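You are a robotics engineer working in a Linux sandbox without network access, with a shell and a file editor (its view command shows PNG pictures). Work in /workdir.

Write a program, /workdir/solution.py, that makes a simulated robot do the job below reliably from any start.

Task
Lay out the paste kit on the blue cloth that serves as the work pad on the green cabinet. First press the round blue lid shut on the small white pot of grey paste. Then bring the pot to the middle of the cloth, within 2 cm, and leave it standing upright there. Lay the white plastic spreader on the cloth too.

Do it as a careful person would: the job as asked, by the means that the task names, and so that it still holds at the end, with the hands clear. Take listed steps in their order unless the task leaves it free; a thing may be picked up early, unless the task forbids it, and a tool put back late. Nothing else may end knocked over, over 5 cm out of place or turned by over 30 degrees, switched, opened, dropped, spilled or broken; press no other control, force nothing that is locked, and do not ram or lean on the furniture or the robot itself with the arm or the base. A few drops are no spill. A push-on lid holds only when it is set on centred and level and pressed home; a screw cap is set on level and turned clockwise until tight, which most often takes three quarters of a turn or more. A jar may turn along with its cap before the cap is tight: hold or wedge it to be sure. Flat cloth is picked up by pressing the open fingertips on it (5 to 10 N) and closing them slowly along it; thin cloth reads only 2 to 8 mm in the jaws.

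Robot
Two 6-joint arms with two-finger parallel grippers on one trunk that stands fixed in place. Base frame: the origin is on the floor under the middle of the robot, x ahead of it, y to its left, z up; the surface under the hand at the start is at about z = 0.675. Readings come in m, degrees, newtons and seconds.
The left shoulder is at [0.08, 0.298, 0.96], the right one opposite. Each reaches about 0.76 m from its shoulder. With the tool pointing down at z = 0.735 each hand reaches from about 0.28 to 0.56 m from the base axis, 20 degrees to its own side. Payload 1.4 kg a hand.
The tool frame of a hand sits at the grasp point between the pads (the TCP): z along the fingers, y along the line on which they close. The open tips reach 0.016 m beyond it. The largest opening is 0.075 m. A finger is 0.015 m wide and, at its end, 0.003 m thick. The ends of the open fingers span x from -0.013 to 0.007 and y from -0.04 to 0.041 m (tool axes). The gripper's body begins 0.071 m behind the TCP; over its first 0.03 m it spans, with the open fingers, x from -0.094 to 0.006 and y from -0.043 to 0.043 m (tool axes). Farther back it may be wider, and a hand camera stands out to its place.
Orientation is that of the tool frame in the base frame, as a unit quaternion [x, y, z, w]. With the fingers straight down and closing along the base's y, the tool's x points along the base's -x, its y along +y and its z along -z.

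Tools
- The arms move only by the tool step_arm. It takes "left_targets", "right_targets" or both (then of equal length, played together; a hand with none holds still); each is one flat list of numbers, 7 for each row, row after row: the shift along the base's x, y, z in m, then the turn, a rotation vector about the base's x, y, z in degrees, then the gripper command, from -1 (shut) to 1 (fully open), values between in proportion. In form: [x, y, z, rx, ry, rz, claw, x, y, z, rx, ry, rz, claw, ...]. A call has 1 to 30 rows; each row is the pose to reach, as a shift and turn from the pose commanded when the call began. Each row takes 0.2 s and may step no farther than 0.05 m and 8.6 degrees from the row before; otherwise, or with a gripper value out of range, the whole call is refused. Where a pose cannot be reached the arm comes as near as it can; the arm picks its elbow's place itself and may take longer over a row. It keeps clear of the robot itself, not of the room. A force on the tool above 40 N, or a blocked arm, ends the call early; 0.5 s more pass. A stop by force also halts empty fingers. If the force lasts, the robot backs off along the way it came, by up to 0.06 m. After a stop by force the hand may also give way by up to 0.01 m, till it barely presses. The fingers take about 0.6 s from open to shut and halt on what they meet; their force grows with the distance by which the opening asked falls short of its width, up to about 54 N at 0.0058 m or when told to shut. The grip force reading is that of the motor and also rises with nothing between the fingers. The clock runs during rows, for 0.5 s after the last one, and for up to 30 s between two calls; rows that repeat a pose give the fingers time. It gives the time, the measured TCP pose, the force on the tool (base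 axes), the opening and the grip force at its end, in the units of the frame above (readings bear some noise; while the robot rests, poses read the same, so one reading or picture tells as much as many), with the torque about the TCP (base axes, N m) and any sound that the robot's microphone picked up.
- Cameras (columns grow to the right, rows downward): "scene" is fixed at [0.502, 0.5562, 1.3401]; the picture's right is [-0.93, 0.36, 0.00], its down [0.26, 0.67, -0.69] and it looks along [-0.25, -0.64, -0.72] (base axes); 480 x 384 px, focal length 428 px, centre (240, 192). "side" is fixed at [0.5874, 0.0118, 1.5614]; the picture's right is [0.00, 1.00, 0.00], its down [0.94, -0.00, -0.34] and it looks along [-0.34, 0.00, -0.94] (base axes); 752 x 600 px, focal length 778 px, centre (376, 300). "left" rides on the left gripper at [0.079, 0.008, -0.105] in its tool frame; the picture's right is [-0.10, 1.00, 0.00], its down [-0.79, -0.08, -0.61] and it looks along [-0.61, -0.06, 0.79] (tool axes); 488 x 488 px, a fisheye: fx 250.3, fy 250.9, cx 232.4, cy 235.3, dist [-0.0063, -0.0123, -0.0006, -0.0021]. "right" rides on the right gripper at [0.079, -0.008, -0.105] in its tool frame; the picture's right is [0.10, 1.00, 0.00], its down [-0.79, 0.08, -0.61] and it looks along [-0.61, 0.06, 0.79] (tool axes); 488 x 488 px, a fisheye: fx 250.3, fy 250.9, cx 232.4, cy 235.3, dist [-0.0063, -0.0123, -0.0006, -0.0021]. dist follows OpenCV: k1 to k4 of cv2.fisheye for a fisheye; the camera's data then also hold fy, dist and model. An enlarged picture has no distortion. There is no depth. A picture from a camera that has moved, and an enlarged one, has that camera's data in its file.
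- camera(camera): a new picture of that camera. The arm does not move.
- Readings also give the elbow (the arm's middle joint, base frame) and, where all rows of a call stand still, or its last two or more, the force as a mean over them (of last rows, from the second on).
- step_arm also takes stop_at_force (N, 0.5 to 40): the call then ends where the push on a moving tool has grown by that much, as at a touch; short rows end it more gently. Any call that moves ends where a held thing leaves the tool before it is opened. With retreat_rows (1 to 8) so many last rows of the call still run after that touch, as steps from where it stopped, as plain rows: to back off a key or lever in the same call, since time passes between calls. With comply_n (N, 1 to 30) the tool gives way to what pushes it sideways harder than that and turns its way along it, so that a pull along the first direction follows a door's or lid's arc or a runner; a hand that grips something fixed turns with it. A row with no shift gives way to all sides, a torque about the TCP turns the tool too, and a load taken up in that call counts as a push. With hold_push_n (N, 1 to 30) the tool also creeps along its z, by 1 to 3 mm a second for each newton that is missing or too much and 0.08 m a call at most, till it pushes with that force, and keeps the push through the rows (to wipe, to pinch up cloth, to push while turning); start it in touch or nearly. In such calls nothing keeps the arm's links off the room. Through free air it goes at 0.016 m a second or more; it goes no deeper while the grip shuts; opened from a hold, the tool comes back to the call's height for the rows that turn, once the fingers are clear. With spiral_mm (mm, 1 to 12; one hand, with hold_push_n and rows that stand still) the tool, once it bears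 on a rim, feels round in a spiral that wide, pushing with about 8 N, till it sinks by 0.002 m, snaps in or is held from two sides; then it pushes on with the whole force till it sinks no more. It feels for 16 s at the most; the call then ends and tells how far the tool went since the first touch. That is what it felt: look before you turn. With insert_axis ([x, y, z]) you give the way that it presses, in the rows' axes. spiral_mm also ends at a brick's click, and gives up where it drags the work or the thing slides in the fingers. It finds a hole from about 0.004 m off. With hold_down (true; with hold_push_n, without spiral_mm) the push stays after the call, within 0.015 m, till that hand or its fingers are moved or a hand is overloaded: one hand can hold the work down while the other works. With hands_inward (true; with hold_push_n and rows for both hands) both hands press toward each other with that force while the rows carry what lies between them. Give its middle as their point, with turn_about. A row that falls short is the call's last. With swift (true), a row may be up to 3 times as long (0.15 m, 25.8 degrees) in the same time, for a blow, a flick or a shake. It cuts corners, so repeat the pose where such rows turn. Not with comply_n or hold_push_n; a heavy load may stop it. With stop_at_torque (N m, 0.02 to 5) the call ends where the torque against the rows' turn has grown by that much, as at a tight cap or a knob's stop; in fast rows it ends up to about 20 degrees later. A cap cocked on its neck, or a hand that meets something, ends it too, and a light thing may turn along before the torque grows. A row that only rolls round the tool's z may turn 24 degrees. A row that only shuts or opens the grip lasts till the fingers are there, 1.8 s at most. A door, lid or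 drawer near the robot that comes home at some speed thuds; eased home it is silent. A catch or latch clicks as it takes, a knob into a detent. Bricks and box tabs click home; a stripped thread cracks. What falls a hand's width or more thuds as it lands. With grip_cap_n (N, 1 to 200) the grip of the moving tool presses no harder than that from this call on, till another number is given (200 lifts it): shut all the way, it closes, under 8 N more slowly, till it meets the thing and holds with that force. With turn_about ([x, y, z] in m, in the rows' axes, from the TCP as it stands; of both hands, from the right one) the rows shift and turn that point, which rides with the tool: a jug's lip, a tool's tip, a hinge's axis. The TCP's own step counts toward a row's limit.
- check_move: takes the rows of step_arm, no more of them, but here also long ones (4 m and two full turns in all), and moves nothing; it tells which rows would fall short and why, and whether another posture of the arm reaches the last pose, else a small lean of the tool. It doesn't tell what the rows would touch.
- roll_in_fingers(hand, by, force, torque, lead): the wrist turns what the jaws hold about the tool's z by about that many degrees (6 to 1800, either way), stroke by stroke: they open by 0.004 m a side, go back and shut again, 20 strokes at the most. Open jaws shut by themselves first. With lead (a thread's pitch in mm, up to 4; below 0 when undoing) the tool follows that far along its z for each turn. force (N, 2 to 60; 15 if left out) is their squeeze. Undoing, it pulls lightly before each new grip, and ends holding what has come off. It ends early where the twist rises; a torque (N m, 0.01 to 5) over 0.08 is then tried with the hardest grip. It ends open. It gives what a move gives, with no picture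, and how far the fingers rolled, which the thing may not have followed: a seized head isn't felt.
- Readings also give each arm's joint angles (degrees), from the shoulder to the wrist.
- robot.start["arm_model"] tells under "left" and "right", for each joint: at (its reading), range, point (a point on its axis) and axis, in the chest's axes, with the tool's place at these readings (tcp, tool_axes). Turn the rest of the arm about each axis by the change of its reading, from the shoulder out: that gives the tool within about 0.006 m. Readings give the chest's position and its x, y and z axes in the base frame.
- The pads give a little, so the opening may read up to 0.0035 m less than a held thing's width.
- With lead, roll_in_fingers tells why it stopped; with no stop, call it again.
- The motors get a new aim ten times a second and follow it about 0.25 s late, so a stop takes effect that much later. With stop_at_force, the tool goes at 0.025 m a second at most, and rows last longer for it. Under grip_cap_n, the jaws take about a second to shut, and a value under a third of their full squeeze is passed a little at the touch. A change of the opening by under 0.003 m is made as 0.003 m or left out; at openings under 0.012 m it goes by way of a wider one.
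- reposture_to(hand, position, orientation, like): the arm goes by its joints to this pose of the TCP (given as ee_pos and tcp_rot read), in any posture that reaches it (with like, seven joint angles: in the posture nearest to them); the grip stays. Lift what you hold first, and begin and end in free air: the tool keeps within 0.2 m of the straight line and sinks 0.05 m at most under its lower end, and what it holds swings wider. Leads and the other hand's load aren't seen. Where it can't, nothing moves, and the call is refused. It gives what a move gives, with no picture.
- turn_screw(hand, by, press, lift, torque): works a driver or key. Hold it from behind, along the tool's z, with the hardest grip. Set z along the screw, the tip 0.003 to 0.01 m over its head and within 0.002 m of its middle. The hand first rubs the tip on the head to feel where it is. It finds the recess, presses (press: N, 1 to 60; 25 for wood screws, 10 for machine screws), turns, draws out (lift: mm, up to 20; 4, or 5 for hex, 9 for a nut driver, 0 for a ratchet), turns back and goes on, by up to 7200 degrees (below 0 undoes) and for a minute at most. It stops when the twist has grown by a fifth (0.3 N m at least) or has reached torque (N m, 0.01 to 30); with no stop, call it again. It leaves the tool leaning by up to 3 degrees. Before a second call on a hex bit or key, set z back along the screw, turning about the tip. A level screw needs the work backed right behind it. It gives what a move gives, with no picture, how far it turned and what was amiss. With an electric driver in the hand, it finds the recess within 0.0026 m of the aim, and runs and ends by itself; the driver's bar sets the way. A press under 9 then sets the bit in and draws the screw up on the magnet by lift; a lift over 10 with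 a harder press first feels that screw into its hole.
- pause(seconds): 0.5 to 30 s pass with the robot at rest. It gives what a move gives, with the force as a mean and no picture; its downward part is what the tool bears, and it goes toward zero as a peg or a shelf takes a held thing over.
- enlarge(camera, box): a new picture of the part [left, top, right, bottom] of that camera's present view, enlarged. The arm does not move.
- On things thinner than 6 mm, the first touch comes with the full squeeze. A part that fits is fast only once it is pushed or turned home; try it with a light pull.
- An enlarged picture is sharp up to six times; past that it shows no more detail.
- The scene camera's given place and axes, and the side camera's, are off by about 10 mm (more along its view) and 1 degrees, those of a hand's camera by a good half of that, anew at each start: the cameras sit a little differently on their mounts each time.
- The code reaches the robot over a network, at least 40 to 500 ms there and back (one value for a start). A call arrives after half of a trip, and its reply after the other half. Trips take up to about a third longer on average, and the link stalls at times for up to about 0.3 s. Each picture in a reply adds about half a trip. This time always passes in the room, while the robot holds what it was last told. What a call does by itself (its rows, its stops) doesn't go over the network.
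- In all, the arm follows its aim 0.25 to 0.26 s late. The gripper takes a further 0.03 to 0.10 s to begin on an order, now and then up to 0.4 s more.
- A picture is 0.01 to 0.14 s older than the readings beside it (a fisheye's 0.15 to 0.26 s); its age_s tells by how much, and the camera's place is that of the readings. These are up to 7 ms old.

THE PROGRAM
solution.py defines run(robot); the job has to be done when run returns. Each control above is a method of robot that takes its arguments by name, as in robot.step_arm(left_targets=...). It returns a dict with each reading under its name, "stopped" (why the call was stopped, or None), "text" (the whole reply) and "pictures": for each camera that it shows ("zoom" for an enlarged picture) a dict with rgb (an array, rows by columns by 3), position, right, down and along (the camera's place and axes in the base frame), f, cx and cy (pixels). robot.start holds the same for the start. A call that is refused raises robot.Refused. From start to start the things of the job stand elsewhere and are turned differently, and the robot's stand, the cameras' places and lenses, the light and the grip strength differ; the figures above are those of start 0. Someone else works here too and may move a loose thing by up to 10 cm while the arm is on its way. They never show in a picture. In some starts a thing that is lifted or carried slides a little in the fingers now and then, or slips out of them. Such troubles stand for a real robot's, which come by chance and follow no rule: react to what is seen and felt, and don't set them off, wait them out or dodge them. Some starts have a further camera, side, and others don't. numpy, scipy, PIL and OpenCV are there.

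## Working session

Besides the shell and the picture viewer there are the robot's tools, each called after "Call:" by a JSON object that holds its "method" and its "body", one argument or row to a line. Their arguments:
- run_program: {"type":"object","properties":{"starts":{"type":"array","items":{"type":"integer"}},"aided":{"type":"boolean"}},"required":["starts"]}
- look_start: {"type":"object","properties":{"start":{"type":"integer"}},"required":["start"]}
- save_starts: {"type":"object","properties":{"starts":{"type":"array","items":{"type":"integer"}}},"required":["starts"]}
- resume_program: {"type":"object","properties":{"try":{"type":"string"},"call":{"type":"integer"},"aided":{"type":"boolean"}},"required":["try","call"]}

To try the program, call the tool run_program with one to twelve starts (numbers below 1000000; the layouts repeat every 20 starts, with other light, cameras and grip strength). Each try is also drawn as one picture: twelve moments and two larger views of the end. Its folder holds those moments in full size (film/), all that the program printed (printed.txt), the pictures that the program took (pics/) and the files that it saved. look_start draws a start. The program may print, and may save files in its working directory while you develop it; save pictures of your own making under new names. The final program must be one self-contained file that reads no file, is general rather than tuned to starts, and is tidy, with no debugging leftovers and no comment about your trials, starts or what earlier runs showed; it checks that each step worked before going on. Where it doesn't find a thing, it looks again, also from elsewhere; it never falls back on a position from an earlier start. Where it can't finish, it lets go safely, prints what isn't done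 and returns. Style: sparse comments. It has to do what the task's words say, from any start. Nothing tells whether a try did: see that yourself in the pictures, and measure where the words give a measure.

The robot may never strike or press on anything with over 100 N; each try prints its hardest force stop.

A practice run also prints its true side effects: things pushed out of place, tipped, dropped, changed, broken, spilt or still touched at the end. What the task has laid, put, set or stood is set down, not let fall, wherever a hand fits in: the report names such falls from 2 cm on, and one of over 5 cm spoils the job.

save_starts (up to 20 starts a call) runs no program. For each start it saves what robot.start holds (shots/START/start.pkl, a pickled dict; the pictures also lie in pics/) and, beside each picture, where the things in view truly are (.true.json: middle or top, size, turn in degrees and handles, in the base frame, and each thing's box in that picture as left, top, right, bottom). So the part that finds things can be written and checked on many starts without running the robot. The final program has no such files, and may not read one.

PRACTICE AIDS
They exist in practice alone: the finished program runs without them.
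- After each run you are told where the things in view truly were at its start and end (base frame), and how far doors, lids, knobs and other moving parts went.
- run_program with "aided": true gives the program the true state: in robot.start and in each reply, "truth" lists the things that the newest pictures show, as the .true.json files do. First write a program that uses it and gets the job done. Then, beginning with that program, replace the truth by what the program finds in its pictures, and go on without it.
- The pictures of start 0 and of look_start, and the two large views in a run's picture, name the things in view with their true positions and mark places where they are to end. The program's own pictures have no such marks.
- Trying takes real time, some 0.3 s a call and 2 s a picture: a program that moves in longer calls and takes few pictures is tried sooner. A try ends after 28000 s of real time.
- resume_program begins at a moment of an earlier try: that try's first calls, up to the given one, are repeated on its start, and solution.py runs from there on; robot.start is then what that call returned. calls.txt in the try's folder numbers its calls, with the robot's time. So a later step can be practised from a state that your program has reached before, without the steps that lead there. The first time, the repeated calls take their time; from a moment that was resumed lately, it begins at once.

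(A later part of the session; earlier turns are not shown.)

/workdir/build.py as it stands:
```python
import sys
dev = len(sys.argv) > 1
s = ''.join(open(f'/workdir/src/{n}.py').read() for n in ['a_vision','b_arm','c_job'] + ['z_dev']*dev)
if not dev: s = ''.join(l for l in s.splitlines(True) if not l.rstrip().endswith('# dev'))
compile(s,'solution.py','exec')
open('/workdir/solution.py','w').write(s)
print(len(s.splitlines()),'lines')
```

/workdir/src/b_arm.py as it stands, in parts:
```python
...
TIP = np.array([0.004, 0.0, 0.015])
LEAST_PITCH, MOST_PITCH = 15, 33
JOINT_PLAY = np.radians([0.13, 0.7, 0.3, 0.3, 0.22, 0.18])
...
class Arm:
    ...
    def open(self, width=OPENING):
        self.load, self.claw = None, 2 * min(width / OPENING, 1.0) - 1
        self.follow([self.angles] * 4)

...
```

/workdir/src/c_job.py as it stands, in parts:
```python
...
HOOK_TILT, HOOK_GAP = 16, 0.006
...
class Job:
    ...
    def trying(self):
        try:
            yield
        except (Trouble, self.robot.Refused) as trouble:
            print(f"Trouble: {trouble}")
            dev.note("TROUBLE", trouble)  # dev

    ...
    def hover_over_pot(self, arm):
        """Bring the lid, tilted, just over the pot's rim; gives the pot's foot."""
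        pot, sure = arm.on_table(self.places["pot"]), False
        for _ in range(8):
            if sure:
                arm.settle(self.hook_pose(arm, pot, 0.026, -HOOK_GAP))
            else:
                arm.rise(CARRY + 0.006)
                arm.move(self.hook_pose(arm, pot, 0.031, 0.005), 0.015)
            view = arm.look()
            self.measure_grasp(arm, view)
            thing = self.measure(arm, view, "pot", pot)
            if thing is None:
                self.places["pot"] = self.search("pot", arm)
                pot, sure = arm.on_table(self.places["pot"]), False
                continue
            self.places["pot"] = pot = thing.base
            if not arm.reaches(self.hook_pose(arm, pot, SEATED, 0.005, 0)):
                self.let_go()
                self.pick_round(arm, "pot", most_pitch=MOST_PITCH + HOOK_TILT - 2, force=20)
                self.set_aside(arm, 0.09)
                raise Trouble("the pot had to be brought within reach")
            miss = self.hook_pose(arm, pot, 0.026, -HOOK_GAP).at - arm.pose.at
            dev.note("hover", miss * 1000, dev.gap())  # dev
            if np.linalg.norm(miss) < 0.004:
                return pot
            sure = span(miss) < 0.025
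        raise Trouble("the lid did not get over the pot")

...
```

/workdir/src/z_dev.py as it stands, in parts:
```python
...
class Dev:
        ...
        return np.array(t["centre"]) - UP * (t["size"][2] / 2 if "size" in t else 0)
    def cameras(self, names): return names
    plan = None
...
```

```bash
cd /workdir && grep -h "cameras \[" runs/*/notes.txt | cut -d']' -f2 | sort | uniq -c; grep -L "side" runs/*/calls.txt | wc -l; ls shots | wc -l; ls shots/*/pics/*side.png 2>/dev/null | wc -l; ls shots/*/pics/*scene.png | wc -l; python3 - <<'E'
def edit(p,pairs):
    s=open(p).read()
    for a,b in pairs:
        assert s.count(a)==1,(a,s.count(a))
        s=s.replace(a,b)
    open(p,'w').write(s)
edit('/workdir/src/b_arm.py',[("LEAST_PITCH, MOST_PITCH = 15, 33","LEAST_PITCH, MOST_PITCH, FAR_PITCH = 15, 33, 47")])
edit('/workdir/src/c_job.py',[("most_pitch=MOST_PITCH + HOOK_TILT - 2","most_pitch=FAR_PITCH"),
("except (Trouble, self.robot.Refused) as trouble","except (Trouble, self.robot.Refused, np.linalg.LinAlgError) as trouble")])
E
python3 build.py; awk 'length>116{print FNR": "length}' solution.py; python3 -m pyflakes solution.py 2>&1 | head; python3 - <<'E'
import ast,re,collections
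src=open('/workdir/solution.py').read()
t=ast.parse(src)
names=set()
for n in ast.walk(t):
    if isinstance(n,(ast.FunctionDef,ast.ClassDef)): names.add(n.name)
    if isinstance(n,ast.Name) and isinstance(n.ctx,ast.Store): names.add(n.id)
    if isinstance(n,ast.Attribute) and isinstance(n.ctx,ast.Store): names.add(n.attr)
    if isinstance(n,ast.arg): names.add(n.arg)
    if isinstance(n,ast.alias): names.add(n.asname or n.name)
print([n for n in names if len(re.findall(r'\b'+n+r'\b',src))<2])
for f in ast.walk(t):
    if isinstance(f,ast.FunctionDef):
        st={n.id for n in ast.walk(f) if isinstance(n,ast.Name) and isinstance(n.ctx,ast.Store)}|{a.arg for a in f.args.args}
        ld={n.id for n in ast.walk(f) if isinstance(n,ast.Name) and isinstance(n.ctx,ast.Load)}
        u=st-ld-{'_','self'}
        if u: print(f.name,u)
print('dev' in src)
E
```

```text
     73  cameras ['scene', 'right', 'left', 'side'
102
20
20
20
1102 lines
python3.13: No module named pyflakes
['run']
False
```

```bash
cd /workdir && sed -i 's/def cameras(self, names): return names$/def cameras(self, names): return names[-1:]/' src/z_dev.py && grep -n "def cameras" src/z_dev.py && python3 build.py dev
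```

```text
16:    def cameras(self, names): return names[-1:]
1211 lines
```

Call:
{"method": "run_program", "body": {
  "starts": [112,113,114,115,116,117,118,119,124,126,130,131]
}}

```text
start 112: the program ran to its end; ended at 114 s after 67 calls; force stops 0; side effects: none; picture: runs/021_start112/film.png
truly, at the start (base frame, m): thermal paste pot middle [0.561, 0.148, 0.685], turned -15.0 degrees; microfibre cloth middle [0.501, -0.111, 0.678], its own corners [[0.336, 0.058, 0.678], [0.333, -0.265, 0.679], [0.656, -0.273, 0.678], [0.658, 0.05, 0.68]], 100% lying open; plastic paste spreader middle [0.397, 0.145, 0.678], turned 126.0 degrees; paste pot lid middle [0.49, 0.12, 0.68], turned -90.0 degrees; copper heat sink middle [0.685, 0.191, 0.68], turned -90.0 degrees; laptop processor middle [0.726, -0.142, 0.761], turned -90.0 degrees; wireless card middle [0.73, -0.045, 0.761], turned -90.0 degrees; top second small parts cabinet drawer middle [0.765, -0.142, 0.923], slid to 0.0 (shut 0.0, open 0.125); second second small parts cabinet drawer middle [0.765, -0.142, 0.85], slid to 0.0 (shut 0.0, open 0.125); top left small parts cabinet drawer middle [0.765, -0.045, 0.923], slid to 0.0 (shut 0.0, open 0.125); second left small parts cabinet drawer middle [0.765, -0.045, 0.85], slid to 0.0 (shut 0.0, open 0.125); top third small parts cabinet drawer middle [0.765, -0.239, 0.923], slid to 0.0 (shut 0.0, open 0.125); third second small parts cabinet drawer middle [0.765, -0.142, 0.777], slid to 0.0 (shut 0.0, open 0.125); second third small parts cabinet drawer middle [0.765, -0.239, 0.85], slid to 0.0 (shut 0.0, open 0.125); third left small parts cabinet drawer middle [0.765, -0.045, 0.777], slid to 0.0 (shut 0.0, open 0.125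); wireless card middle [0.766, -0.045, 0.761], turned -90.0 degrees
truly, at the end (base frame, m): thermal paste pot middle [0.501, -0.113, 0.69], turned -45.0 degrees; microfibre cloth middle [0.501, -0.111, 0.678], its own corners [[0.336, 0.059, 0.678], [0.333, -0.265, 0.679], [0.656, -0.273, 0.678], [0.658, 0.05, 0.68]], 100% lying open; plastic paste spreader middle [0.532, -0.04, 0.683], turned 143.0 degrees; paste pot lid middle [0.501, -0.113, 0.698], turned -110.0 degrees; top right small parts cabinet drawer middle [0.765, -0.336, 0.923], slid to 0.0 (shut 0.0, open 0.125)
truly, parts that move: top second small parts cabinet drawer slides from 0 (shut) to 125 (open) mm: 0 at the start, 0 to 0 on the way, 0 at the end; second second small parts cabinet drawer slides from 0 (shut) to 125 (open) mm: 0 at the start, 0 to 0 on the way, 0 at the end; top left small parts cabinet drawer slides from 0 (shut) to 125 (open) mm: 0 at the start, 0 to 0 on the way, 0 at the end; second left small parts cabinet drawer slides from 0 (shut) to 125 (open) mm: 0 at the start, 0 to 0 on the way, 0 at the end; top third small parts cabinet drawer slides from 0 (shut) to 125 (open) mm: 0 at the start, 0 to 0 on the way, 0 at the end; third second small parts cabinet drawer slides from 0 (shut) to 125 (open) mm: 0 at the start, 0 to 0 on the way, 0 at the end; second third small parts cabinet drawer slides from 0 (shut) to 125 (open) mm: 0 at the start, 0 to 0 on the way, 0 at the end; third left small parts cabinet drawer slides from 0 (shut) to 125 (open) mm: 0 at the start, 0 to 0 on the way, 0 at the end
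Done.

start 113: the program ran to its end; ended at 157 s after 88 calls; force stops 0; side effects: none; picture: runs/021_start113/film.png
truly, at the start (base frame, m): thermal paste pot middle [0.624, 0.207, 0.685], turned 126.0 degrees; microfibre cloth middle [0.551, -0.111, 0.678], its own corners [[0.386, 0.058, 0.678], [0.383, -0.265, 0.679], [0.706, -0.273, 0.678], [0.708, 0.05, 0.68]], 100% lying open; plastic paste spreader middle [0.469, 0.192, 0.678], turned -80.0 degrees; paste pot lid middle [0.54, 0.12, 0.68], turned -90.0 degrees; wireless card middle [0.78, -0.044, 0.761], turned -90.0 degrees; top second small parts cabinet drawer middle [0.815, -0.141, 0.923], slid to 0.0 (shut 0.0, open 0.125); second second small parts cabinet drawer middle [0.815, -0.141, 0.85], slid to 0.0 (shut 0.0, open 0.125); top left small parts cabinet drawer middle [0.815, -0.044, 0.923], slid to 0.0 (shut 0.0, open 0.125); second left small parts cabinet drawer middle [0.815, -0.044, 0.85], slid to 0.0 (shut 0.0, open 0.125)
truly, at the end (base frame, m): thermal paste pot middle [0.547, -0.108, 0.69], turned 94.0 degrees; microfibre cloth middle [0.551, -0.111, 0.678], its own corners [[0.387, 0.059, 0.678], [0.383, -0.265, 0.679], [0.706, -0.273, 0.678], [0.707, 0.05, 0.68]], 100% lying open; plastic paste spreader middle [0.525, 0.005, 0.683], turned -32.0 degrees; paste pot lid middle [0.547, -0.108, 0.698], turned -111.0 degrees
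truly, parts that move: top second small parts cabinet drawer slides from 0 (shut) to 125 (open) mm: 0 at the start, 0 to 0 on the way, 0 at the end; second second small parts cabinet drawer slides from 0 (shut) to 125 (open) mm: 0 at the start, 0 to 0 on the way, 0 at the end; top left small parts cabinet drawer slides from 0 (shut) to 125 (open) mm: 0 at the start, 0 to 0 on the way, 0 at the end; second left small parts cabinet drawer slides from 0 (shut) to 125 (open) mm: 0 at the start, 0 to 0 on the way, 0 at the end; charge button slides from 0 (shut) to 2 (open) mm: -0 at the start, -0 to -0 on the way, -0 at the end; third left small parts cabinet drawer slides from 0 (shut) to 125 (open) mm: 0 at the start, 0 to 0 on the way, 0 at the end; bottom left small parts cabinet drawer slides from 0 (shut) to 125 (open) mm: 0 at the start, 0 to 0 on the way, 0 at the end; third second small parts cabinet drawer slides from 0 (shut) to 125 (open) mm: 0 at the start, 0 to 0 on the way, 0 at the end
Done.

start 114: the program ran to its end; ended at 125 s after 66 calls; force stops 0; side effects: none; picture: runs/021_start114/film.png
truly, at the start (base frame, m): thermal paste pot middle [0.427, 0.219, 0.685], turned 34.0 degrees; microfibre cloth middle [0.451, -0.111, 0.678], its own corners [[0.286, 0.058, 0.678], [0.283, -0.265, 0.679], [0.606, -0.273, 0.678], [0.608, 0.05, 0.68]], 100% lying open; plastic paste spreader middle [0.307, 0.128, 0.678], turned -115.0 degrees; paste pot lid middle [0.44, 0.12, 0.68], turned -90.0 degrees; laptop processor middle [0.677, -0.141, 0.761], turned -90.0 degrees; wireless card middle [0.681, -0.044, 0.761], turned -90.0 degrees; second second small parts cabinet drawer middle [0.715, -0.141, 0.85], slid to 0.0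 (shut 0.0, open 0.125); top second small parts cabinet drawer middle [0.715, -0.141, 0.923], slid to 0.0 (shut 0.0, open 0.125); second left small parts cabinet drawer middle [0.715, -0.044, 0.85], slid to 0.0 (shut 0.0, open 0.125); top left small parts cabinet drawer middle [0.715, -0.044, 0.923], slid to 0.0 (shut 0.0, open 0.125); copper heat sink middle [0.635, 0.191, 0.68], turned -90.0 degrees; third second small parts cabinet drawer middle [0.715, -0.141, 0.777], slid to 0.0 (shut 0.0, open 0.125); third left small parts cabinet drawer middle [0.715, -0.044, 0.777], slid to 0.0 (shut 0.0, open 0.125); laptop processor middle [0.716, -0.141, 0.761], turned -90.0 degrees; second third small parts cabinet drawer middle [0.715, -0.238, 0.85], slid to 0.0 (shut 0.0, open 0.125); top third small parts cabinet drawer middle [0.715, -0.238, 0.923], slid to 0.0 (shut 0.0, open 0.125)
truly, at the end (base frame, m): thermal paste pot middle [0.451, -0.109, 0.69], turned 0.0 degrees; microfibre cloth middle [0.451, -0.111, 0.678], its own corners [[0.286, 0.058, 0.678], [0.283, -0.265, 0.679], [0.606, -0.273, 0.678], [0.608, 0.05, 0.68]], 100% lying open; plastic paste spreader middle [0.487, -0.035, 0.683], turned -42.0 degrees; paste pot lid middle [0.451, -0.109, 0.698], turned -111.0 degrees; top right small parts cabinet drawer middle [0.715, -0.335, 0.923], slid to 0.0 (shut 0.0, open 0.125); second right small parts cabinet drawer middle [0.715, -0.335, 0.85], slid to 0.0 (shut 0.0, open 0.125); top third small parts cabinet drawer middle [0.715, -0.238, 0.923], slid to 0.0 (shut 0.0, open 0.125); second third small parts cabinet drawer middle [0.715, -0.238, 0.85], slid to 0.0 (shut 0.0, open 0.125); third right small parts cabinet drawer middle [0.715, -0.335,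 0.777], slid to 0.0 (shut 0.0, open 0.125); copper heat sink middle [0.635, 0.191, 0.68], turned -90.0 degrees; third third small parts cabinet drawer middle [0.715, -0.238, 0.777], slid to 0.0 (shut 0.0, open 0.125); top second small parts cabinet drawer middle [0.715, -0.141, 0.923], slid to 0.0 (shut 0.0, open 0.125); second second small parts cabinet drawer middle [0.715, -0.141, 0.85], slid to 0.0 (shut 0.0, open 0.125)
truly, parts that move: second second small parts cabinet drawer slides from 0 (shut) to 125 (open) mm: 0 at the start, 0 to 0 on the way, 0 at the end; top second small parts cabinet drawer slides from 0 (shut) to 125 (open) mm: 0 at the start, 0 to 0 on the way, 0 at the end; second left small parts cabinet drawer slides from 0 (shut) to 125 (open) mm: 0 at the start, 0 to 0 on the way, 0 at the end; top left small parts cabinet drawer slides from 0 (shut) to 125 (open) mm: 0 at the start, 0 to 0 on the way, 0 at the end; third second small parts cabinet drawer slides from 0 (shut) to 125 (open) mm: 0 at the start, 0 to 0 on the way, 0 at the end; third left small parts cabinet drawer slides from 0 (shut) to 125 (open) mm: 0 at the start, 0 to 0 on the way, 0 at the end; second third small parts cabinet drawer slides from 0 (shut) to 125 (open) mm: 0 at the start, 0 to 0 on the way, 0 at the end; top third small parts cabinet drawer slides from 0 (shut) to 125 (open) mm: 0 at the start, 0 to 0 on the way, 0 at the end
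Done.

start 115: the program ran to its end; ended at 216 s after 130 calls; force stops 0; side effects: none; picture: runs/021_start115/film.png
truly, at the start (base frame, m): thermal paste pot middle [0.577, 0.233, 0.685], turned -3.0 degrees; microfibre cloth middle [0.501, -0.061, 0.678], its own corners [[0.336, 0.108, 0.678], [0.333, -0.215, 0.679], [0.656, -0.223, 0.678], [0.658, 0.1, 0.68]], 100% lying open; plastic paste spreader middle [0.386, 0.255, 0.678], turned -72.0 degrees; paste pot lid middle [0.49, 0.17, 0.68], turned -90.0 degrees; laptop processor middle [0.726, -0.092, 0.761], turned -90.0 degrees; wireless card middle [0.731, 0.005, 0.761], turned -90.0 degrees; top second small parts cabinet drawer middle [0.765, -0.092, 0.923], slid to 0.0 (shut 0.0, open 0.125); top left small parts cabinet drawer middle [0.765, 0.005, 0.923], slid to 0.0 (shut 0.0, open 0.125)
truly, at the end (base frame, m): thermal paste pot middle [0.504, -0.066, 0.69], turned -31.0 degrees; microfibre cloth middle [0.501, -0.061, 0.678], its own corners [[0.336, 0.108, 0.678], [0.333, -0.215, 0.679], [0.656, -0.223, 0.678], [0.658, 0.1, 0.68]], 100% lying open; plastic paste spreader middle [0.528, 0.026, 0.683], turned -37.0 degrees; paste pot lid middle [0.504, -0.066, 0.698], turned -112.0 degrees; top right small parts cabinet drawer middle [0.765, -0.286, 0.923], slid to 0.0 (shut 0.0, open 0.125); copper heat sink middle [0.685, 0.241, 0.68], turned -90.0 degrees
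truly, parts that move: top second small parts cabinet drawer slides from 0 (shut) to 125 (open) mm: 0 at the start, 0 to 0 on the way, 0 at the end; top left small parts cabinet drawer slides from 0 (shut) to 125 (open) mm: 0 at the start, 0 to 0 on the way, 0 at the end; top right small parts cabinet drawer slides from 0 (shut) to 125 (open) mm: 0 at the start, 0 to 0 on the way, 0 at the end; second left small parts cabinet drawer slides from 0 (shut) to 125 (open) mm: 0 at the start, 0 to 0 on the way, 0 at the end; charge button slides from 0 (shut) to 2 (open) mm: -0 at the start, -0 to -0 on the way, -0 at the end; third left small parts cabinet drawer slides from 0 (shut) to 125 (open) mm: 0 at the start, 0 to 0 on the way, 0 at the end; bottom left small parts cabinet drawer slides from 0 (shut) to 125 (open) mm: 0 at the start, 0 to 0 on the way, 0 at the end; bottom second small parts cabinet drawer slides from 0 (shut) to 125 (open) mm: 0 at the start, 0 to 0 on the way, 0 at the end
Done.

start 116: the program ran to its end; ended at 119 s after 77 calls; force stops 0; side effects: none; picture: runs/021_start116/film.png
truly, at the start (base frame, m): thermal paste pot middle [0.527, 0.214, 0.685], turned 45.0 degrees; microfibre cloth middle [0.451, -0.111, 0.678], its own corners [[0.286, 0.058, 0.678], [0.283, -0.265, 0.679], [0.606, -0.273, 0.678], [0.608, 0.05, 0.68]], 100% lying open; plastic paste spreader middle [0.396, 0.2, 0.678], turned 180.0 degrees; paste pot lid middle [0.44, 0.12, 0.68], turned -90.0 degrees; top second small parts cabinet drawer middle [0.715, -0.142, 0.923], slid to 0.0 (shut 0.0, open 0.125); laptop processor middle [0.676, -0.142, 0.761], turned -90.0 degrees; top left small parts cabinet drawer middle [0.715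, -0.045, 0.923], slid to 0.0 (shut 0.0, open 0.125); wireless card middle [0.68, -0.045, 0.761], turned -90.0 degrees; second second small parts cabinet drawer middle [0.715, -0.142, 0.85], slid to 0.0 (shut 0.0, open 0.125); second left small parts cabinet drawer middle [0.715, -0.045, 0.85], slid to 0.0 (shut 0.0, open 0.125); copper heat sink middle [0.635, 0.191, 0.68], turned -90.0 degrees; top third small parts cabinet drawer middle [0.715, -0.239, 0.923], slid to 0.0 (shut 0.0, open 0.125); second third small parts cabinet drawer middle [0.715, -0.239, 0.85], slid to 0.0 (shut 0.0, open 0.125); third second small parts cabinet drawer middle [0.715, -0.142, 0.777], slid to 0.0 (shut 0.0, open 0.125); third left small parts cabinet drawer middle [0.715, -0.045, 0.777], slid to 0.0 (shut 0.0, open 0.125); wireless card middle [0.716, -0.045, 0.761], turned -90.0 degrees
truly, at the end (base frame, m): thermal paste pot middle [0.444, -0.107, 0.69], turned 9.0 degrees; microfibre cloth middle [0.451, -0.111, 0.678], its own corners [[0.286, 0.058, 0.678], [0.283, -0.265, 0.679], [0.606, -0.273, 0.678], [0.607, 0.05, 0.68]], 100% lying open; plastic paste spreader middle [0.495, -0.041, 0.683], turned 143.0 degrees; paste pot lid middle [0.444, -0.107, 0.698], turned -111.0 degrees; top right small parts cabinet drawer middle [0.715, -0.336, 0.923], slid to 0.0 (shut 0.0, open 0.125); second right small parts cabinet drawer middle [0.715, -0.336, 0.85], slid to 0.0 (shut 0.0, open 0.125); top third small parts cabinet drawer middle [0.715, -0.239, 0.923], slid to 0.0 (shut 0.0, open 0.125); second third small parts cabinet drawer middle [0.715, -0.239, 0.85], slid to 0.0 (shut 0.0, open 0.125); third right small parts cabinet drawer middle [0.715, -0.336, 0.777], slid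 to 0.0 (shut 0.0, open 0.125); copper heat sink middle [0.635, 0.191, 0.68], turned -90.0 degrees; third third small parts cabinet drawer middle [0.715, -0.239, 0.777], slid to 0.0 (shut 0.0, open 0.125); top second small parts cabinet drawer middle [0.715, -0.142, 0.923], slid to 0.0 (shut 0.0, open 0.125); second second small parts cabinet drawer middle [0.715, -0.142, 0.85], slid to 0.0 (shut 0.0, open 0.125)
truly, parts that move: top second small parts cabinet drawer slides from 0 (shut) to 125 (open) mm: 0 at the start, 0 to 0 on the way, 0 at the end; top left small parts cabinet drawer slides from 0 (shut) to 125 (open) mm: 0 at the start, 0 to 0 on the way, 0 at the end; second second small parts cabinet drawer slides from 0 (shut) to 125 (open) mm: 0 at the start, 0 to 0 on the way, 0 at the end; second left small parts cabinet drawer slides from 0 (shut) to 125 (open) mm: 0 at the start, 0 to 0 on the way, 0 at the end; top third small parts cabinet drawer slides from 0 (shut) to 125 (open) mm: 0 at the start, 0 to 0 on the way, 0 at the end; second third small parts cabinet drawer slides from 0 (shut) to 125 (open) mm: 0 at the start, 0 to 0 on the way, 0 at the end; third second small parts cabinet drawer slides from 0 (shut) to 125 (open) mm: 0 at the start, 0 to 0 on the way, 0 at the end; third left small parts cabinet drawer slides from 0 (shut) to 125 (open) mm: 0 at the start, 0 to 0 on the way, 0 at the end
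Done.

start 117: the program ran to its end; ended at 119 s after 70 calls; force stops 0; side effects: none; picture: runs/021_start117/film.png
truly, at the start (base frame, m): thermal paste pot middle [0.535, 0.191, 0.685], turned 97.0 degrees; microfibre cloth middle [0.501, -0.111, 0.678], its own corners [[0.336, 0.058, 0.678], [0.333, -0.265, 0.679], [0.656, -0.273, 0.678], [0.658, 0.05, 0.68]], 100% lying open; plastic paste spreader middle [0.369, 0.153, 0.678], turned -75.0 degrees; paste pot lid middle [0.49, 0.12, 0.68], turned -90.0 degrees; wireless card middle [0.73, -0.045, 0.761], turned -90.0 degrees; top second small parts cabinet drawer middle [0.765, -0.142, 0.923], slid to 0.0 (shut 0.0, open 0.125); second second small parts cabinet drawer middle [0.765, -0.142, 0.85], slid to 0.0 (shut 0.0, open 0.125); top left small parts cabinet drawer middle [0.765, -0.045, 0.923], slid to 0.0 (shut 0.0, open 0.125); second left small parts cabinet drawer middle [0.765, -0.045, 0.85], slid to 0.0 (shut 0.0, open 0.125); third second small parts cabinet drawer middle [0.765, -0.142, 0.777], slid to 0.0 (shut 0.0, open 0.125); top third small parts cabinet drawer middle [0.765, -0.239, 0.923], slid to 0.0 (shut 0.0, open 0.125); second third small parts cabinet drawer middle [0.765, -0.239, 0.85], slid to 0.0 (shut 0.0, open 0.125); third left small parts cabinet drawer middle [0.765, -0.045, 0.777], slid to 0.0 (shut 0.0, open 0.125); wireless card middle [0.766, -0.045, 0.761], turned -90.0 degrees; third third small parts cabinet drawer middle [0.765, -0.239, 0.777], slid to 0.0 (shut 0.0, open 0.125); bottom second small parts cabinet drawer middle [0.765, -0.142, 0.704], slid to 0.0 (shut 0.0, open 0.125)
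truly, at the end (base frame, m): thermal paste pot middle [0.504, -0.106, 0.69], turned 67.0 degrees; microfibre cloth middle [0.5, -0.111, 0.678], its own corners [[0.336, 0.058, 0.678], [0.333, -0.265, 0.679], [0.656, -0.273, 0.678], [0.656, 0.05, 0.68]], 100% lying open; plastic paste spreader middle [0.507, -0.022, 0.683], turned -37.0 degrees; paste pot lid middle [0.504, -0.106, 0.698], turned -111.0 degrees; top right small parts cabinet drawer middle [0.765, -0.336, 0.923], slid to 0.0 (shut 0.0, open 0.125)
truly, parts that move: top second small parts cabinet drawer slides from 0 (shut) to 125 (open) mm: 0 at the start, 0 to 0 on the way, 0 at the end; second second small parts cabinet drawer slides from 0 (shut) to 125 (open) mm: 0 at the start, 0 to 0 on the way, 0 at the end; top left small parts cabinet drawer slides from 0 (shut) to 125 (open) mm: 0 at the start, 0 to 0 on the way, 0 at the end; second left small parts cabinet drawer slides from 0 (shut) to 125 (open) mm: 0 at the start, 0 to 0 on the way, 0 at the end; third second small parts cabinet drawer slides from 0 (shut) to 125 (open) mm: 0 at the start, 0 to 0 on the way, 0 at the end; top third small parts cabinet drawer slides from 0 (shut) to 125 (open) mm: 0 at the start, 0 to 0 on the way, 0 at the end; second third small parts cabinet drawer slides from 0 (shut) to 125 (open) mm: 0 at the start, 0 to 0 on the way, 0 at the end; third left small parts cabinet drawer slides from 0 (shut) to 125 (open) mm: 0 at the start, 0 to 0 on the way, 0 at the end
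Done.

start 118: the program ran to its end; ended at 108 s after 74 calls; force stops 0; side effects: none; picture: runs/021_start118/film.png
truly, at the start (base frame, m): thermal paste pot middle [0.537, 0.257, 0.685], turned -157.0 degrees; microfibre cloth middle [0.501, -0.061, 0.678], its own corners [[0.336, 0.108, 0.678], [0.333, -0.215, 0.679], [0.656, -0.223, 0.678], [0.658, 0.1, 0.68]], 100% lying open; plastic paste spreader middle [0.385, 0.157, 0.678], turned 130.0 degrees; paste pot lid middle [0.49, 0.17, 0.68], turned -90.0 degrees; laptop processor middle [0.727, -0.091, 0.761], turned -90.0 degrees; top second small parts cabinet drawer middle [0.765, -0.091, 0.923], slid to 0.0 (shut 0.0, open 0.125); wireless card middle [0.731, 0.006, 0.761], turned -90.0 degrees; second second small parts cabinet drawer middle [0.765, -0.091, 0.85], slid to 0.0 (shut 0.0, open 0.125)
truly, at the end (base frame, m): thermal paste pot middle [0.503, -0.053, 0.69], turned 168.0 degrees; microfibre cloth middle [0.5, -0.061, 0.678], its own corners [[0.337, 0.109, 0.678], [0.333, -0.215, 0.679], [0.656, -0.223, 0.678], [0.655, 0.1, 0.68]], 100% lying open; plastic paste spreader middle [0.554, 0.013, 0.683], turned 148.0 degrees; paste pot lid middle [0.503, -0.053, 0.698], turned -112.0 degrees; top right small parts cabinet drawer middle [0.765, -0.285, 0.923], slid to 0.0 (shut 0.0, open 0.125); copper heat sink middle [0.685, 0.241, 0.68], turned -90.0 degrees
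truly, parts that move: top second small parts cabinet drawer slides from 0 (shut) to 125 (open) mm: 0 at the start, 0 to 0 on the way, 0 at the end; second second small parts cabinet drawer slides from 0 (shut) to 125 (open) mm: 0 at the start, 0 to 0 on the way, 0 at the end; top right small parts cabinet drawer slides from 0 (shut) to 125 (open) mm: 0 at the start, 0 to 0 on the way, 0 at the end; charge button slides from 0 (shut) to 2 (open) mm: -0 at the start, -0 to -0 on the way, -0 at the end; third left small parts cabinet drawer slides from 0 (shut) to 125 (open) mm: 0 at the start, 0 to 0 on the way, 0 at the end; bottom left small parts cabinet drawer slides from 0 (shut) to 125 (open) mm: 0 at the start, 0 to 0 on the way, 0 at the end; second left small parts cabinet drawer slides from 0 (shut) to 125 (open) mm: 0 at the start, 0 to 0 on the way, 0 at the end; top left small parts cabinet drawer slides from 0 (shut) to 125 (open) mm: 0 at the start, 0 to 0 on the way, 0 at the end
Done.

start 119: the program ran to its end; ended at 107 s after 68 calls; force stops 0; side effects: none; picture: runs/021_start119/film.png
truly, at the start (base frame, m): thermal paste pot middle [0.367, 0.199, 0.685], turned 66.0 degrees; microfibre cloth middle [0.451, -0.111, 0.678], its own corners [[0.286, 0.058, 0.678], [0.283, -0.265, 0.679], [0.606, -0.273, 0.678], [0.608, 0.05, 0.68]], 100% lying open; plastic paste spreader middle [0.329, 0.141, 0.678], turned -173.0 degrees; paste pot lid middle [0.44, 0.12, 0.68], turned -90.0 degrees; copper heat sink middle [0.635, 0.191, 0.68], turned -90.0 degrees; wireless card middle [0.68, -0.045, 0.761], turned -90.0 degrees; top left small parts cabinet drawer middle [0.715, -0.045, 0.923], slid to 0.0 (shut 0.0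, open 0.125); laptop processor middle [0.676, -0.142, 0.761], turned -90.0 degrees; top second small parts cabinet drawer middle [0.715, -0.142, 0.923], slid to 0.0 (shut 0.0, open 0.125); second left small parts cabinet drawer middle [0.715, -0.045, 0.85], slid to 0.0 (shut 0.0, open 0.125); second second small parts cabinet drawer middle [0.715, -0.142, 0.85], slid to 0.0 (shut 0.0, open 0.125); third left small parts cabinet drawer middle [0.715, -0.045, 0.777], slid to 0.0 (shut 0.0, open 0.125); third second small parts cabinet drawer middle [0.715, -0.142, 0.777], slid to 0.0 (shut 0.0, open 0.125); wireless card middle [0.716, -0.045, 0.761], turned -90.0 degrees; top third small parts cabinet drawer middle [0.715, -0.239, 0.923], slid to 0.0 (shut 0.0, open 0.125); laptop processor middle [0.716, -0.142, 0.761], turned -90.0 degrees
truly, at the end (base frame, m): thermal paste pot middle [0.457, -0.11, 0.69], turned 40.0 degrees; microfibre cloth middle [0.451, -0.111, 0.678], its own corners [[0.287, 0.059, 0.678], [0.283, -0.265, 0.679], [0.606, -0.273, 0.678], [0.607, 0.05, 0.68]], 100% lying open; plastic paste spreader middle [0.498, -0.039, 0.683], turned 143.0 degrees; paste pot lid middle [0.457, -0.11, 0.698], turned -110.0 degrees; top right small parts cabinet drawer middle [0.715, -0.336, 0.923], slid to 0.0 (shut 0.0, open 0.125); second right small parts cabinet drawer middle [0.715, -0.336, 0.85], slid to 0.0 (shut 0.0, open 0.125); top third small parts cabinet drawer middle [0.715, -0.239, 0.923], slid to 0.0 (shut 0.0, open 0.125); second third small parts cabinet drawer middle [0.715, -0.239, 0.85], slid to 0.0 (shut 0.0, open 0.125); third right small parts cabinet drawer middle [0.715, -0.336, 0.777], slid to 0.0 (shut 0.0, open 0.125);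 copper heat sink middle [0.635, 0.191, 0.68], turned -90.0 degrees; third third small parts cabinet drawer middle [0.715, -0.239, 0.777], slid to 0.0 (shut 0.0, open 0.125); top second small parts cabinet drawer middle [0.715, -0.142, 0.923], slid to 0.0 (shut 0.0, open 0.125); second second small parts cabinet drawer middle [0.715, -0.142, 0.85], slid to 0.0 (shut 0.0, open 0.125)
truly, parts that move: top left small parts cabinet drawer slides from 0 (shut) to 125 (open) mm: 0 at the start, 0 to 0 on the way, 0 at the end; top second small parts cabinet drawer slides from 0 (shut) to 125 (open) mm: 0 at the start, 0 to 0 on the way, 0 at the end; second left small parts cabinet drawer slides from 0 (shut) to 125 (open) mm: 0 at the start, 0 to 0 on the way, 0 at the end; second second small parts cabinet drawer slides from 0 (shut) to 125 (open) mm: 0 at the start, 0 to 0 on the way, 0 at the end; third left small parts cabinet drawer slides from 0 (shut) to 125 (open) mm: 0 at the start, 0 to 0 on the way, 0 at the end; third second small parts cabinet drawer slides from 0 (shut) to 125 (open) mm: 0 at the start, 0 to 0 on the way, 0 at the end; top third small parts cabinet drawer slides from 0 (shut) to 125 (open) mm: 0 at the start, 0 to 0 on the way, 0 at the end; top right small parts cabinet drawer slides from 0 (shut) to 125 (open) mm: 0 at the start, 0 to 0 on the way, 0 at the end
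Done.

start 124: the program ran to its end; ended at 155 s after 104 calls; force stops 0; side effects: none; picture: runs/021_start124/film.png
truly, at the start (base frame, m): thermal paste pot middle [0.611, 0.115, 0.685], turned 58.0 degrees; microfibre cloth middle [0.551, -0.161, 0.678], its own corners [[0.386, 0.008, 0.678], [0.383, -0.315, 0.679], [0.706, -0.323, 0.678], [0.708, 0.0, 0.68]], 100% lying open; plastic paste spreader middle [0.402, 0.115, 0.678], turned -101.0 degrees; paste pot lid middle [0.54, 0.07, 0.68], turned -90.0 degrees
truly, at the end (base frame, m): thermal paste pot middle [0.552, -0.158, 0.69], turned 30.0 degrees; microfibre cloth middle [0.55, -0.161, 0.678], its own corners [[0.386, 0.008, 0.678], [0.383, -0.315, 0.679], [0.706, -0.323, 0.678], [0.708, 0.0, 0.68]], 100% lying open; plastic paste spreader middle [0.466, -0.048, 0.683], turned -40.0 degrees; paste pot lid middle [0.552, -0.158, 0.698], turned -113.0 degrees
truly, parts that move: charge button slides from 0 (shut) to 2 (open) mm: -0 at the start, -0 to -0 on the way, -0 at the end; third left small parts cabinet drawer slides from 0 (shut) to 125 (open) mm: 0 at the start, 0 to 0 on the way, 0 at the end; bottom left small parts cabinet drawer slides from 0 (shut) to 125 (open) mm: 0 at the start, 0 to 0 on the way, 0 at the end; second left small parts cabinet drawer slides from 0 (shut) to 125 (open) mm: 0 at the start, 0 to 0 on the way, 0 at the end; top left small parts cabinet drawer slides from 0 (shut) to 125 (open) mm: 0 at the start, 0 to 0 on the way, 0 at the end; bottom second small parts cabinet drawer slides from 0 (shut) to 125 (open) mm: 0 at the start, 0 to 0 on the way, 0 at the end; third second small parts cabinet drawer slides from 0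 (shut) to 125 (open) mm: 0 at the start, 0 to 0 on the way, 0 at the end; second second small parts cabinet drawer slides from 0 (shut) to 125 (open) mm: 0 at the start, 0 to 0 on the way, 0 at the end
Done.

start 126: the program ran to its end; ended at 187 s after 98 calls; force stops 0; side effects: none; picture: runs/021_start126/film.png
truly, at the start (base frame, m): thermal paste pot middle [0.62, 0.179, 0.685], turned -65.0 degrees; microfibre cloth middle [0.551, -0.111, 0.678], its own corners [[0.386, 0.058, 0.678], [0.383, -0.265, 0.679], [0.706, -0.273, 0.678], [0.708, 0.05, 0.68]], 100% lying open; plastic paste spreader middle [0.418, 0.17, 0.678], turned -101.0 degrees; paste pot lid middle [0.54, 0.12, 0.68], turned -90.0 degrees; laptop processor middle [0.776, -0.142, 0.761], turned -90.0 degrees; wireless card middle [0.78, -0.045, 0.761], turned -90.0 degrees; second second small parts cabinet drawer middle [0.815, -0.142, 0.85], slid to 0.0 (shut 0.0, open 0.125); top second small parts cabinet drawer middle [0.815, -0.142, 0.923], slid to 0.0 (shut 0.0, open 0.125); second left small parts cabinet drawer middle [0.815, -0.045, 0.85], slid to 0.0 (shut 0.0, open 0.125); top left small parts cabinet drawer middle [0.815, -0.045, 0.923], slid to 0.0 (shut 0.0, open 0.125); copper heat sink middle [0.735, 0.191, 0.68], turned -90.0 degrees; third second small parts cabinet drawer middle [0.815, -0.142, 0.777], slid to 0.0 (shut 0.0, open 0.125); second third small parts cabinet drawer middle [0.815, -0.239, 0.85], slid to 0.0 (shut 0.0, open 0.125); top third small parts cabinet drawer middle [0.815, -0.239, 0.923], slid to 0.0 (shut 0.0, open 0.125); third left small parts cabinet drawer middle [0.815, -0.045, 0.777], slid to 0.0 (shut 0.0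, open 0.125); third third small parts cabinet drawer middle [0.815, -0.239, 0.777], slid to 0.0 (shut 0.0, open 0.125)
truly, at the end (base frame, m): thermal paste pot middle [0.55, -0.108, 0.69], turned -93.0 degrees; microfibre cloth middle [0.551, -0.111, 0.678], its own corners [[0.386, 0.058, 0.678], [0.383, -0.265, 0.679], [0.706, -0.273, 0.678], [0.708, 0.05, 0.68]], 100% lying open; plastic paste spreader middle [0.518, 0.01, 0.683], turned -32.0 degrees; paste pot lid middle [0.55, -0.108, 0.698], turned -111.0 degrees
truly, parts that move: second second small parts cabinet drawer slides from 0 (shut) to 125 (open) mm: 0 at the start, 0 to 0 on the way, 0 at the end; top second small parts cabinet drawer slides from 0 (shut) to 125 (open) mm: 0 at the start, 0 to 0 on the way, 0 at the end; second left small parts cabinet drawer slides from 0 (shut) to 125 (open) mm: 0 at the start, 0 to 0 on the way, 0 at the end; top left small parts cabinet drawer slides from 0 (shut) to 125 (open) mm: 0 at the start, 0 to 0 on the way, 0 at the end; third second small parts cabinet drawer slides from 0 (shut) to 125 (open) mm: 0 at the start, 0 to 0 on the way, 0 at the end; second third small parts cabinet drawer slides from 0 (shut) to 125 (open) mm: 0 at the start, 0 to 0 on the way, 0 at the end; top third small parts cabinet drawer slides from 0 (shut) to 125 (open) mm: 0 at the start, 0 to 0 on the way, 0 at the end; third left small parts cabinet drawer slides from 0 (shut) to 125 (open) mm: 0 at the start, 0 to 0 on the way, 0 at the end
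Done.

start 130: the program ran to its end; ended at 128 s after 69 calls; force stops 0; side effects: none; picture: runs/021_start130/film.png
truly, at the start (base frame, m): thermal paste pot middle [0.576, 0.174, 0.685], turned 86.0 degrees; microfibre cloth middle [0.501, -0.111, 0.678], its own corners [[0.336, 0.058, 0.678], [0.333, -0.265, 0.679], [0.656, -0.273, 0.678], [0.658, 0.05, 0.68]], 100% lying open; plastic paste spreader middle [0.378, 0.108, 0.678], turned -179.0 degrees; paste pot lid middle [0.49, 0.12, 0.68], turned -90.0 degrees; wireless card middle [0.731, -0.044, 0.761], turned -90.0 degrees; second second small parts cabinet drawer middle [0.765, -0.141, 0.85], slid to 0.0 (shut 0.0, open 0.125); top second small parts cabinet drawer middle [0.765, -0.141, 0.923], slid to 0.0 (shut 0.0, open 0.125); second left small parts cabinet drawer middle [0.765, -0.044, 0.85], slid to 0.0 (shut 0.0, open 0.125); top left small parts cabinet drawer middle [0.765, -0.044, 0.923], slid to 0.0 (shut 0.0, open 0.125); third second small parts cabinet drawer middle [0.765, -0.141, 0.777], slid to 0.0 (shut 0.0, open 0.125); third left small parts cabinet drawer middle [0.765, -0.044, 0.777], slid to 0.0 (shut 0.0, open 0.125); second third small parts cabinet drawer middle [0.765, -0.238, 0.85], slid to 0.0 (shut 0.0, open 0.125); top third small parts cabinet drawer middle [0.765, -0.238, 0.923], slid to 0.0 (shut 0.0, open 0.125); third third small parts cabinet drawer middle [0.765, -0.238, 0.777], slid to 0.0 (shut 0.0, open 0.125); bottom second small parts cabinet drawer middle [0.765, -0.141, 0.704], slid to 0.0 (shut 0.0, open 0.125); bottom left small parts cabinet drawer middle [0.765, -0.044, 0.704], slid to 0.0 (shut 0.0, open 0.125)
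truly, at the end (base frame, m): thermal paste pot middle [0.507, -0.116, 0.69], turned 57.0 degrees; microfibre cloth middle [0.501, -0.111, 0.678], its own corners [[0.336, 0.058, 0.678], [0.333, -0.264, 0.679], [0.656, -0.273, 0.678], [0.658, 0.05, 0.68]], 100% lying open; plastic paste spreader middle [0.437, -0.147, 0.683], turned 130.0 degrees; paste pot lid middle [0.507, -0.116, 0.698], turned -110.0 degrees; top right small parts cabinet drawer middle [0.765, -0.335, 0.923], slid to 0.0 (shut 0.0, open 0.125); second right small parts cabinet drawer middle [0.765, -0.335, 0.85], slid to 0.0 (shut 0.0, open 0.125)
truly, parts that move: second second small parts cabinet drawer slides from 0 (shut) to 125 (open) mm: 0 at the start, 0 to 0 on the way, 0 at the end; top second small parts cabinet drawer slides from 0 (shut) to 125 (open) mm: 0 at the start, 0 to 0 on the way, 0 at the end; second left small parts cabinet drawer slides from 0 (shut) to 125 (open) mm: 0 at the start, 0 to 0 on the way, 0 at the end; top left small parts cabinet drawer slides from 0 (shut) to 125 (open) mm: 0 at the start, 0 to 0 on the way, 0 at the end; third second small parts cabinet drawer slides from 0 (shut) to 125 (open) mm: 0 at the start, 0 to 0 on the way, 0 at the end; third left small parts cabinet drawer slides from 0 (shut) to 125 (open) mm: 0 at the start, 0 to 0 on the way, 0 at the end; second third small parts cabinet drawer slides from 0 (shut) to 125 (open) mm: 0 at the start, 0 to 0 on the way, 0 at the end; top third small parts cabinet drawer slides from 0 (shut) to 125 (open) mm: 0 at the start, 0 to 0 on the way, 0 at the end
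Done.

start 131: the program ran to its end; ended at 168 s after 98 calls; force stops 0; side effects: none; picture: runs/021_start131/film.png
truly, at the start (base frame, m): thermal paste pot middle [0.568, 0.16, 0.685], turned 49.0 degrees; microfibre cloth middle [0.501, -0.111, 0.678], its own corners [[0.336, 0.058, 0.678], [0.333, -0.265, 0.679], [0.656, -0.273, 0.678], [0.658, 0.05, 0.68]], 100% lying open; plastic paste spreader middle [0.395, 0.166, 0.678], turned -110.0 degrees; paste pot lid middle [0.49, 0.12, 0.68], turned -90.0 degrees; copper heat sink middle [0.685, 0.191, 0.68], turned -90.0 degrees; laptop processor middle [0.726, -0.142, 0.761], turned -90.0 degrees; wireless card middle [0.73, -0.045, 0.761], turned -90.0 degrees; top left small parts cabinet drawer middle [0.765, -0.045, 0.923], slid to 0.0 (shut 0.0, open 0.125); top second small parts cabinet drawer middle [0.765, -0.142, 0.923], slid to 0.0 (shut 0.0, open 0.125)
truly, at the end (base frame, m): thermal paste pot middle [0.499, -0.113, 0.69], turned 18.0 degrees; microfibre cloth middle [0.5, -0.111, 0.678], its own corners [[0.336, 0.058, 0.678], [0.333, -0.265, 0.679], [0.656, -0.273, 0.678], [0.657, 0.05, 0.68]], 100% lying open; plastic paste spreader middle [0.519, -0.008, 0.683], turned -35.0 degrees; paste pot lid middle [0.499, -0.113, 0.698], turned -114.0 degrees; top right small parts cabinet drawer middle [0.765, -0.336, 0.923], slid to 0.0 (shut 0.0, open 0.125); second right small parts cabinet drawer middle [0.765, -0.336, 0.85], slid to 0.0 (shut 0.0, open 0.125); top third small parts cabinet drawer middle [0.765, -0.239, 0.923], slid to 0.0 (shut 0.0, open 0.125)
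truly, parts that move: top left small parts cabinet drawer slides from 0 (shut) to 125 (open) mm: 0 at the start, 0 to 0 on the way, 0 at the end; top second small parts cabinet drawer slides from 0 (shut) to 125 (open) mm: 0 at the start, 0 to 0 on the way, 0 at the end; top right small parts cabinet drawer slides from 0 (shut) to 125 (open) mm: 0 at the start, 0 to 0 on the way, 0 at the end; second right small parts cabinet drawer slides from 0 (shut) to 125 (open) mm: 0 at the start, 0 to 0 on the way, 0 at the end; top third small parts cabinet drawer slides from 0 (shut) to 125 (open) mm: 0 at the start, 0 to 0 on the way, 0 at the end; charge button slides from 0 (shut) to 2 (open) mm: -0 at the start, -0 to -0 on the way, -0 at the end; bottom left small parts cabinet drawer slides from 0 (shut) to 125 (open) mm: 0 at the start, 0 to 0 on the way, 0 at the end; third left small parts cabinet drawer slides from 0 (shut) to 125 (open) mm: 0 at the start, 0 to 0 on the way, 0 at the end
Done.
```

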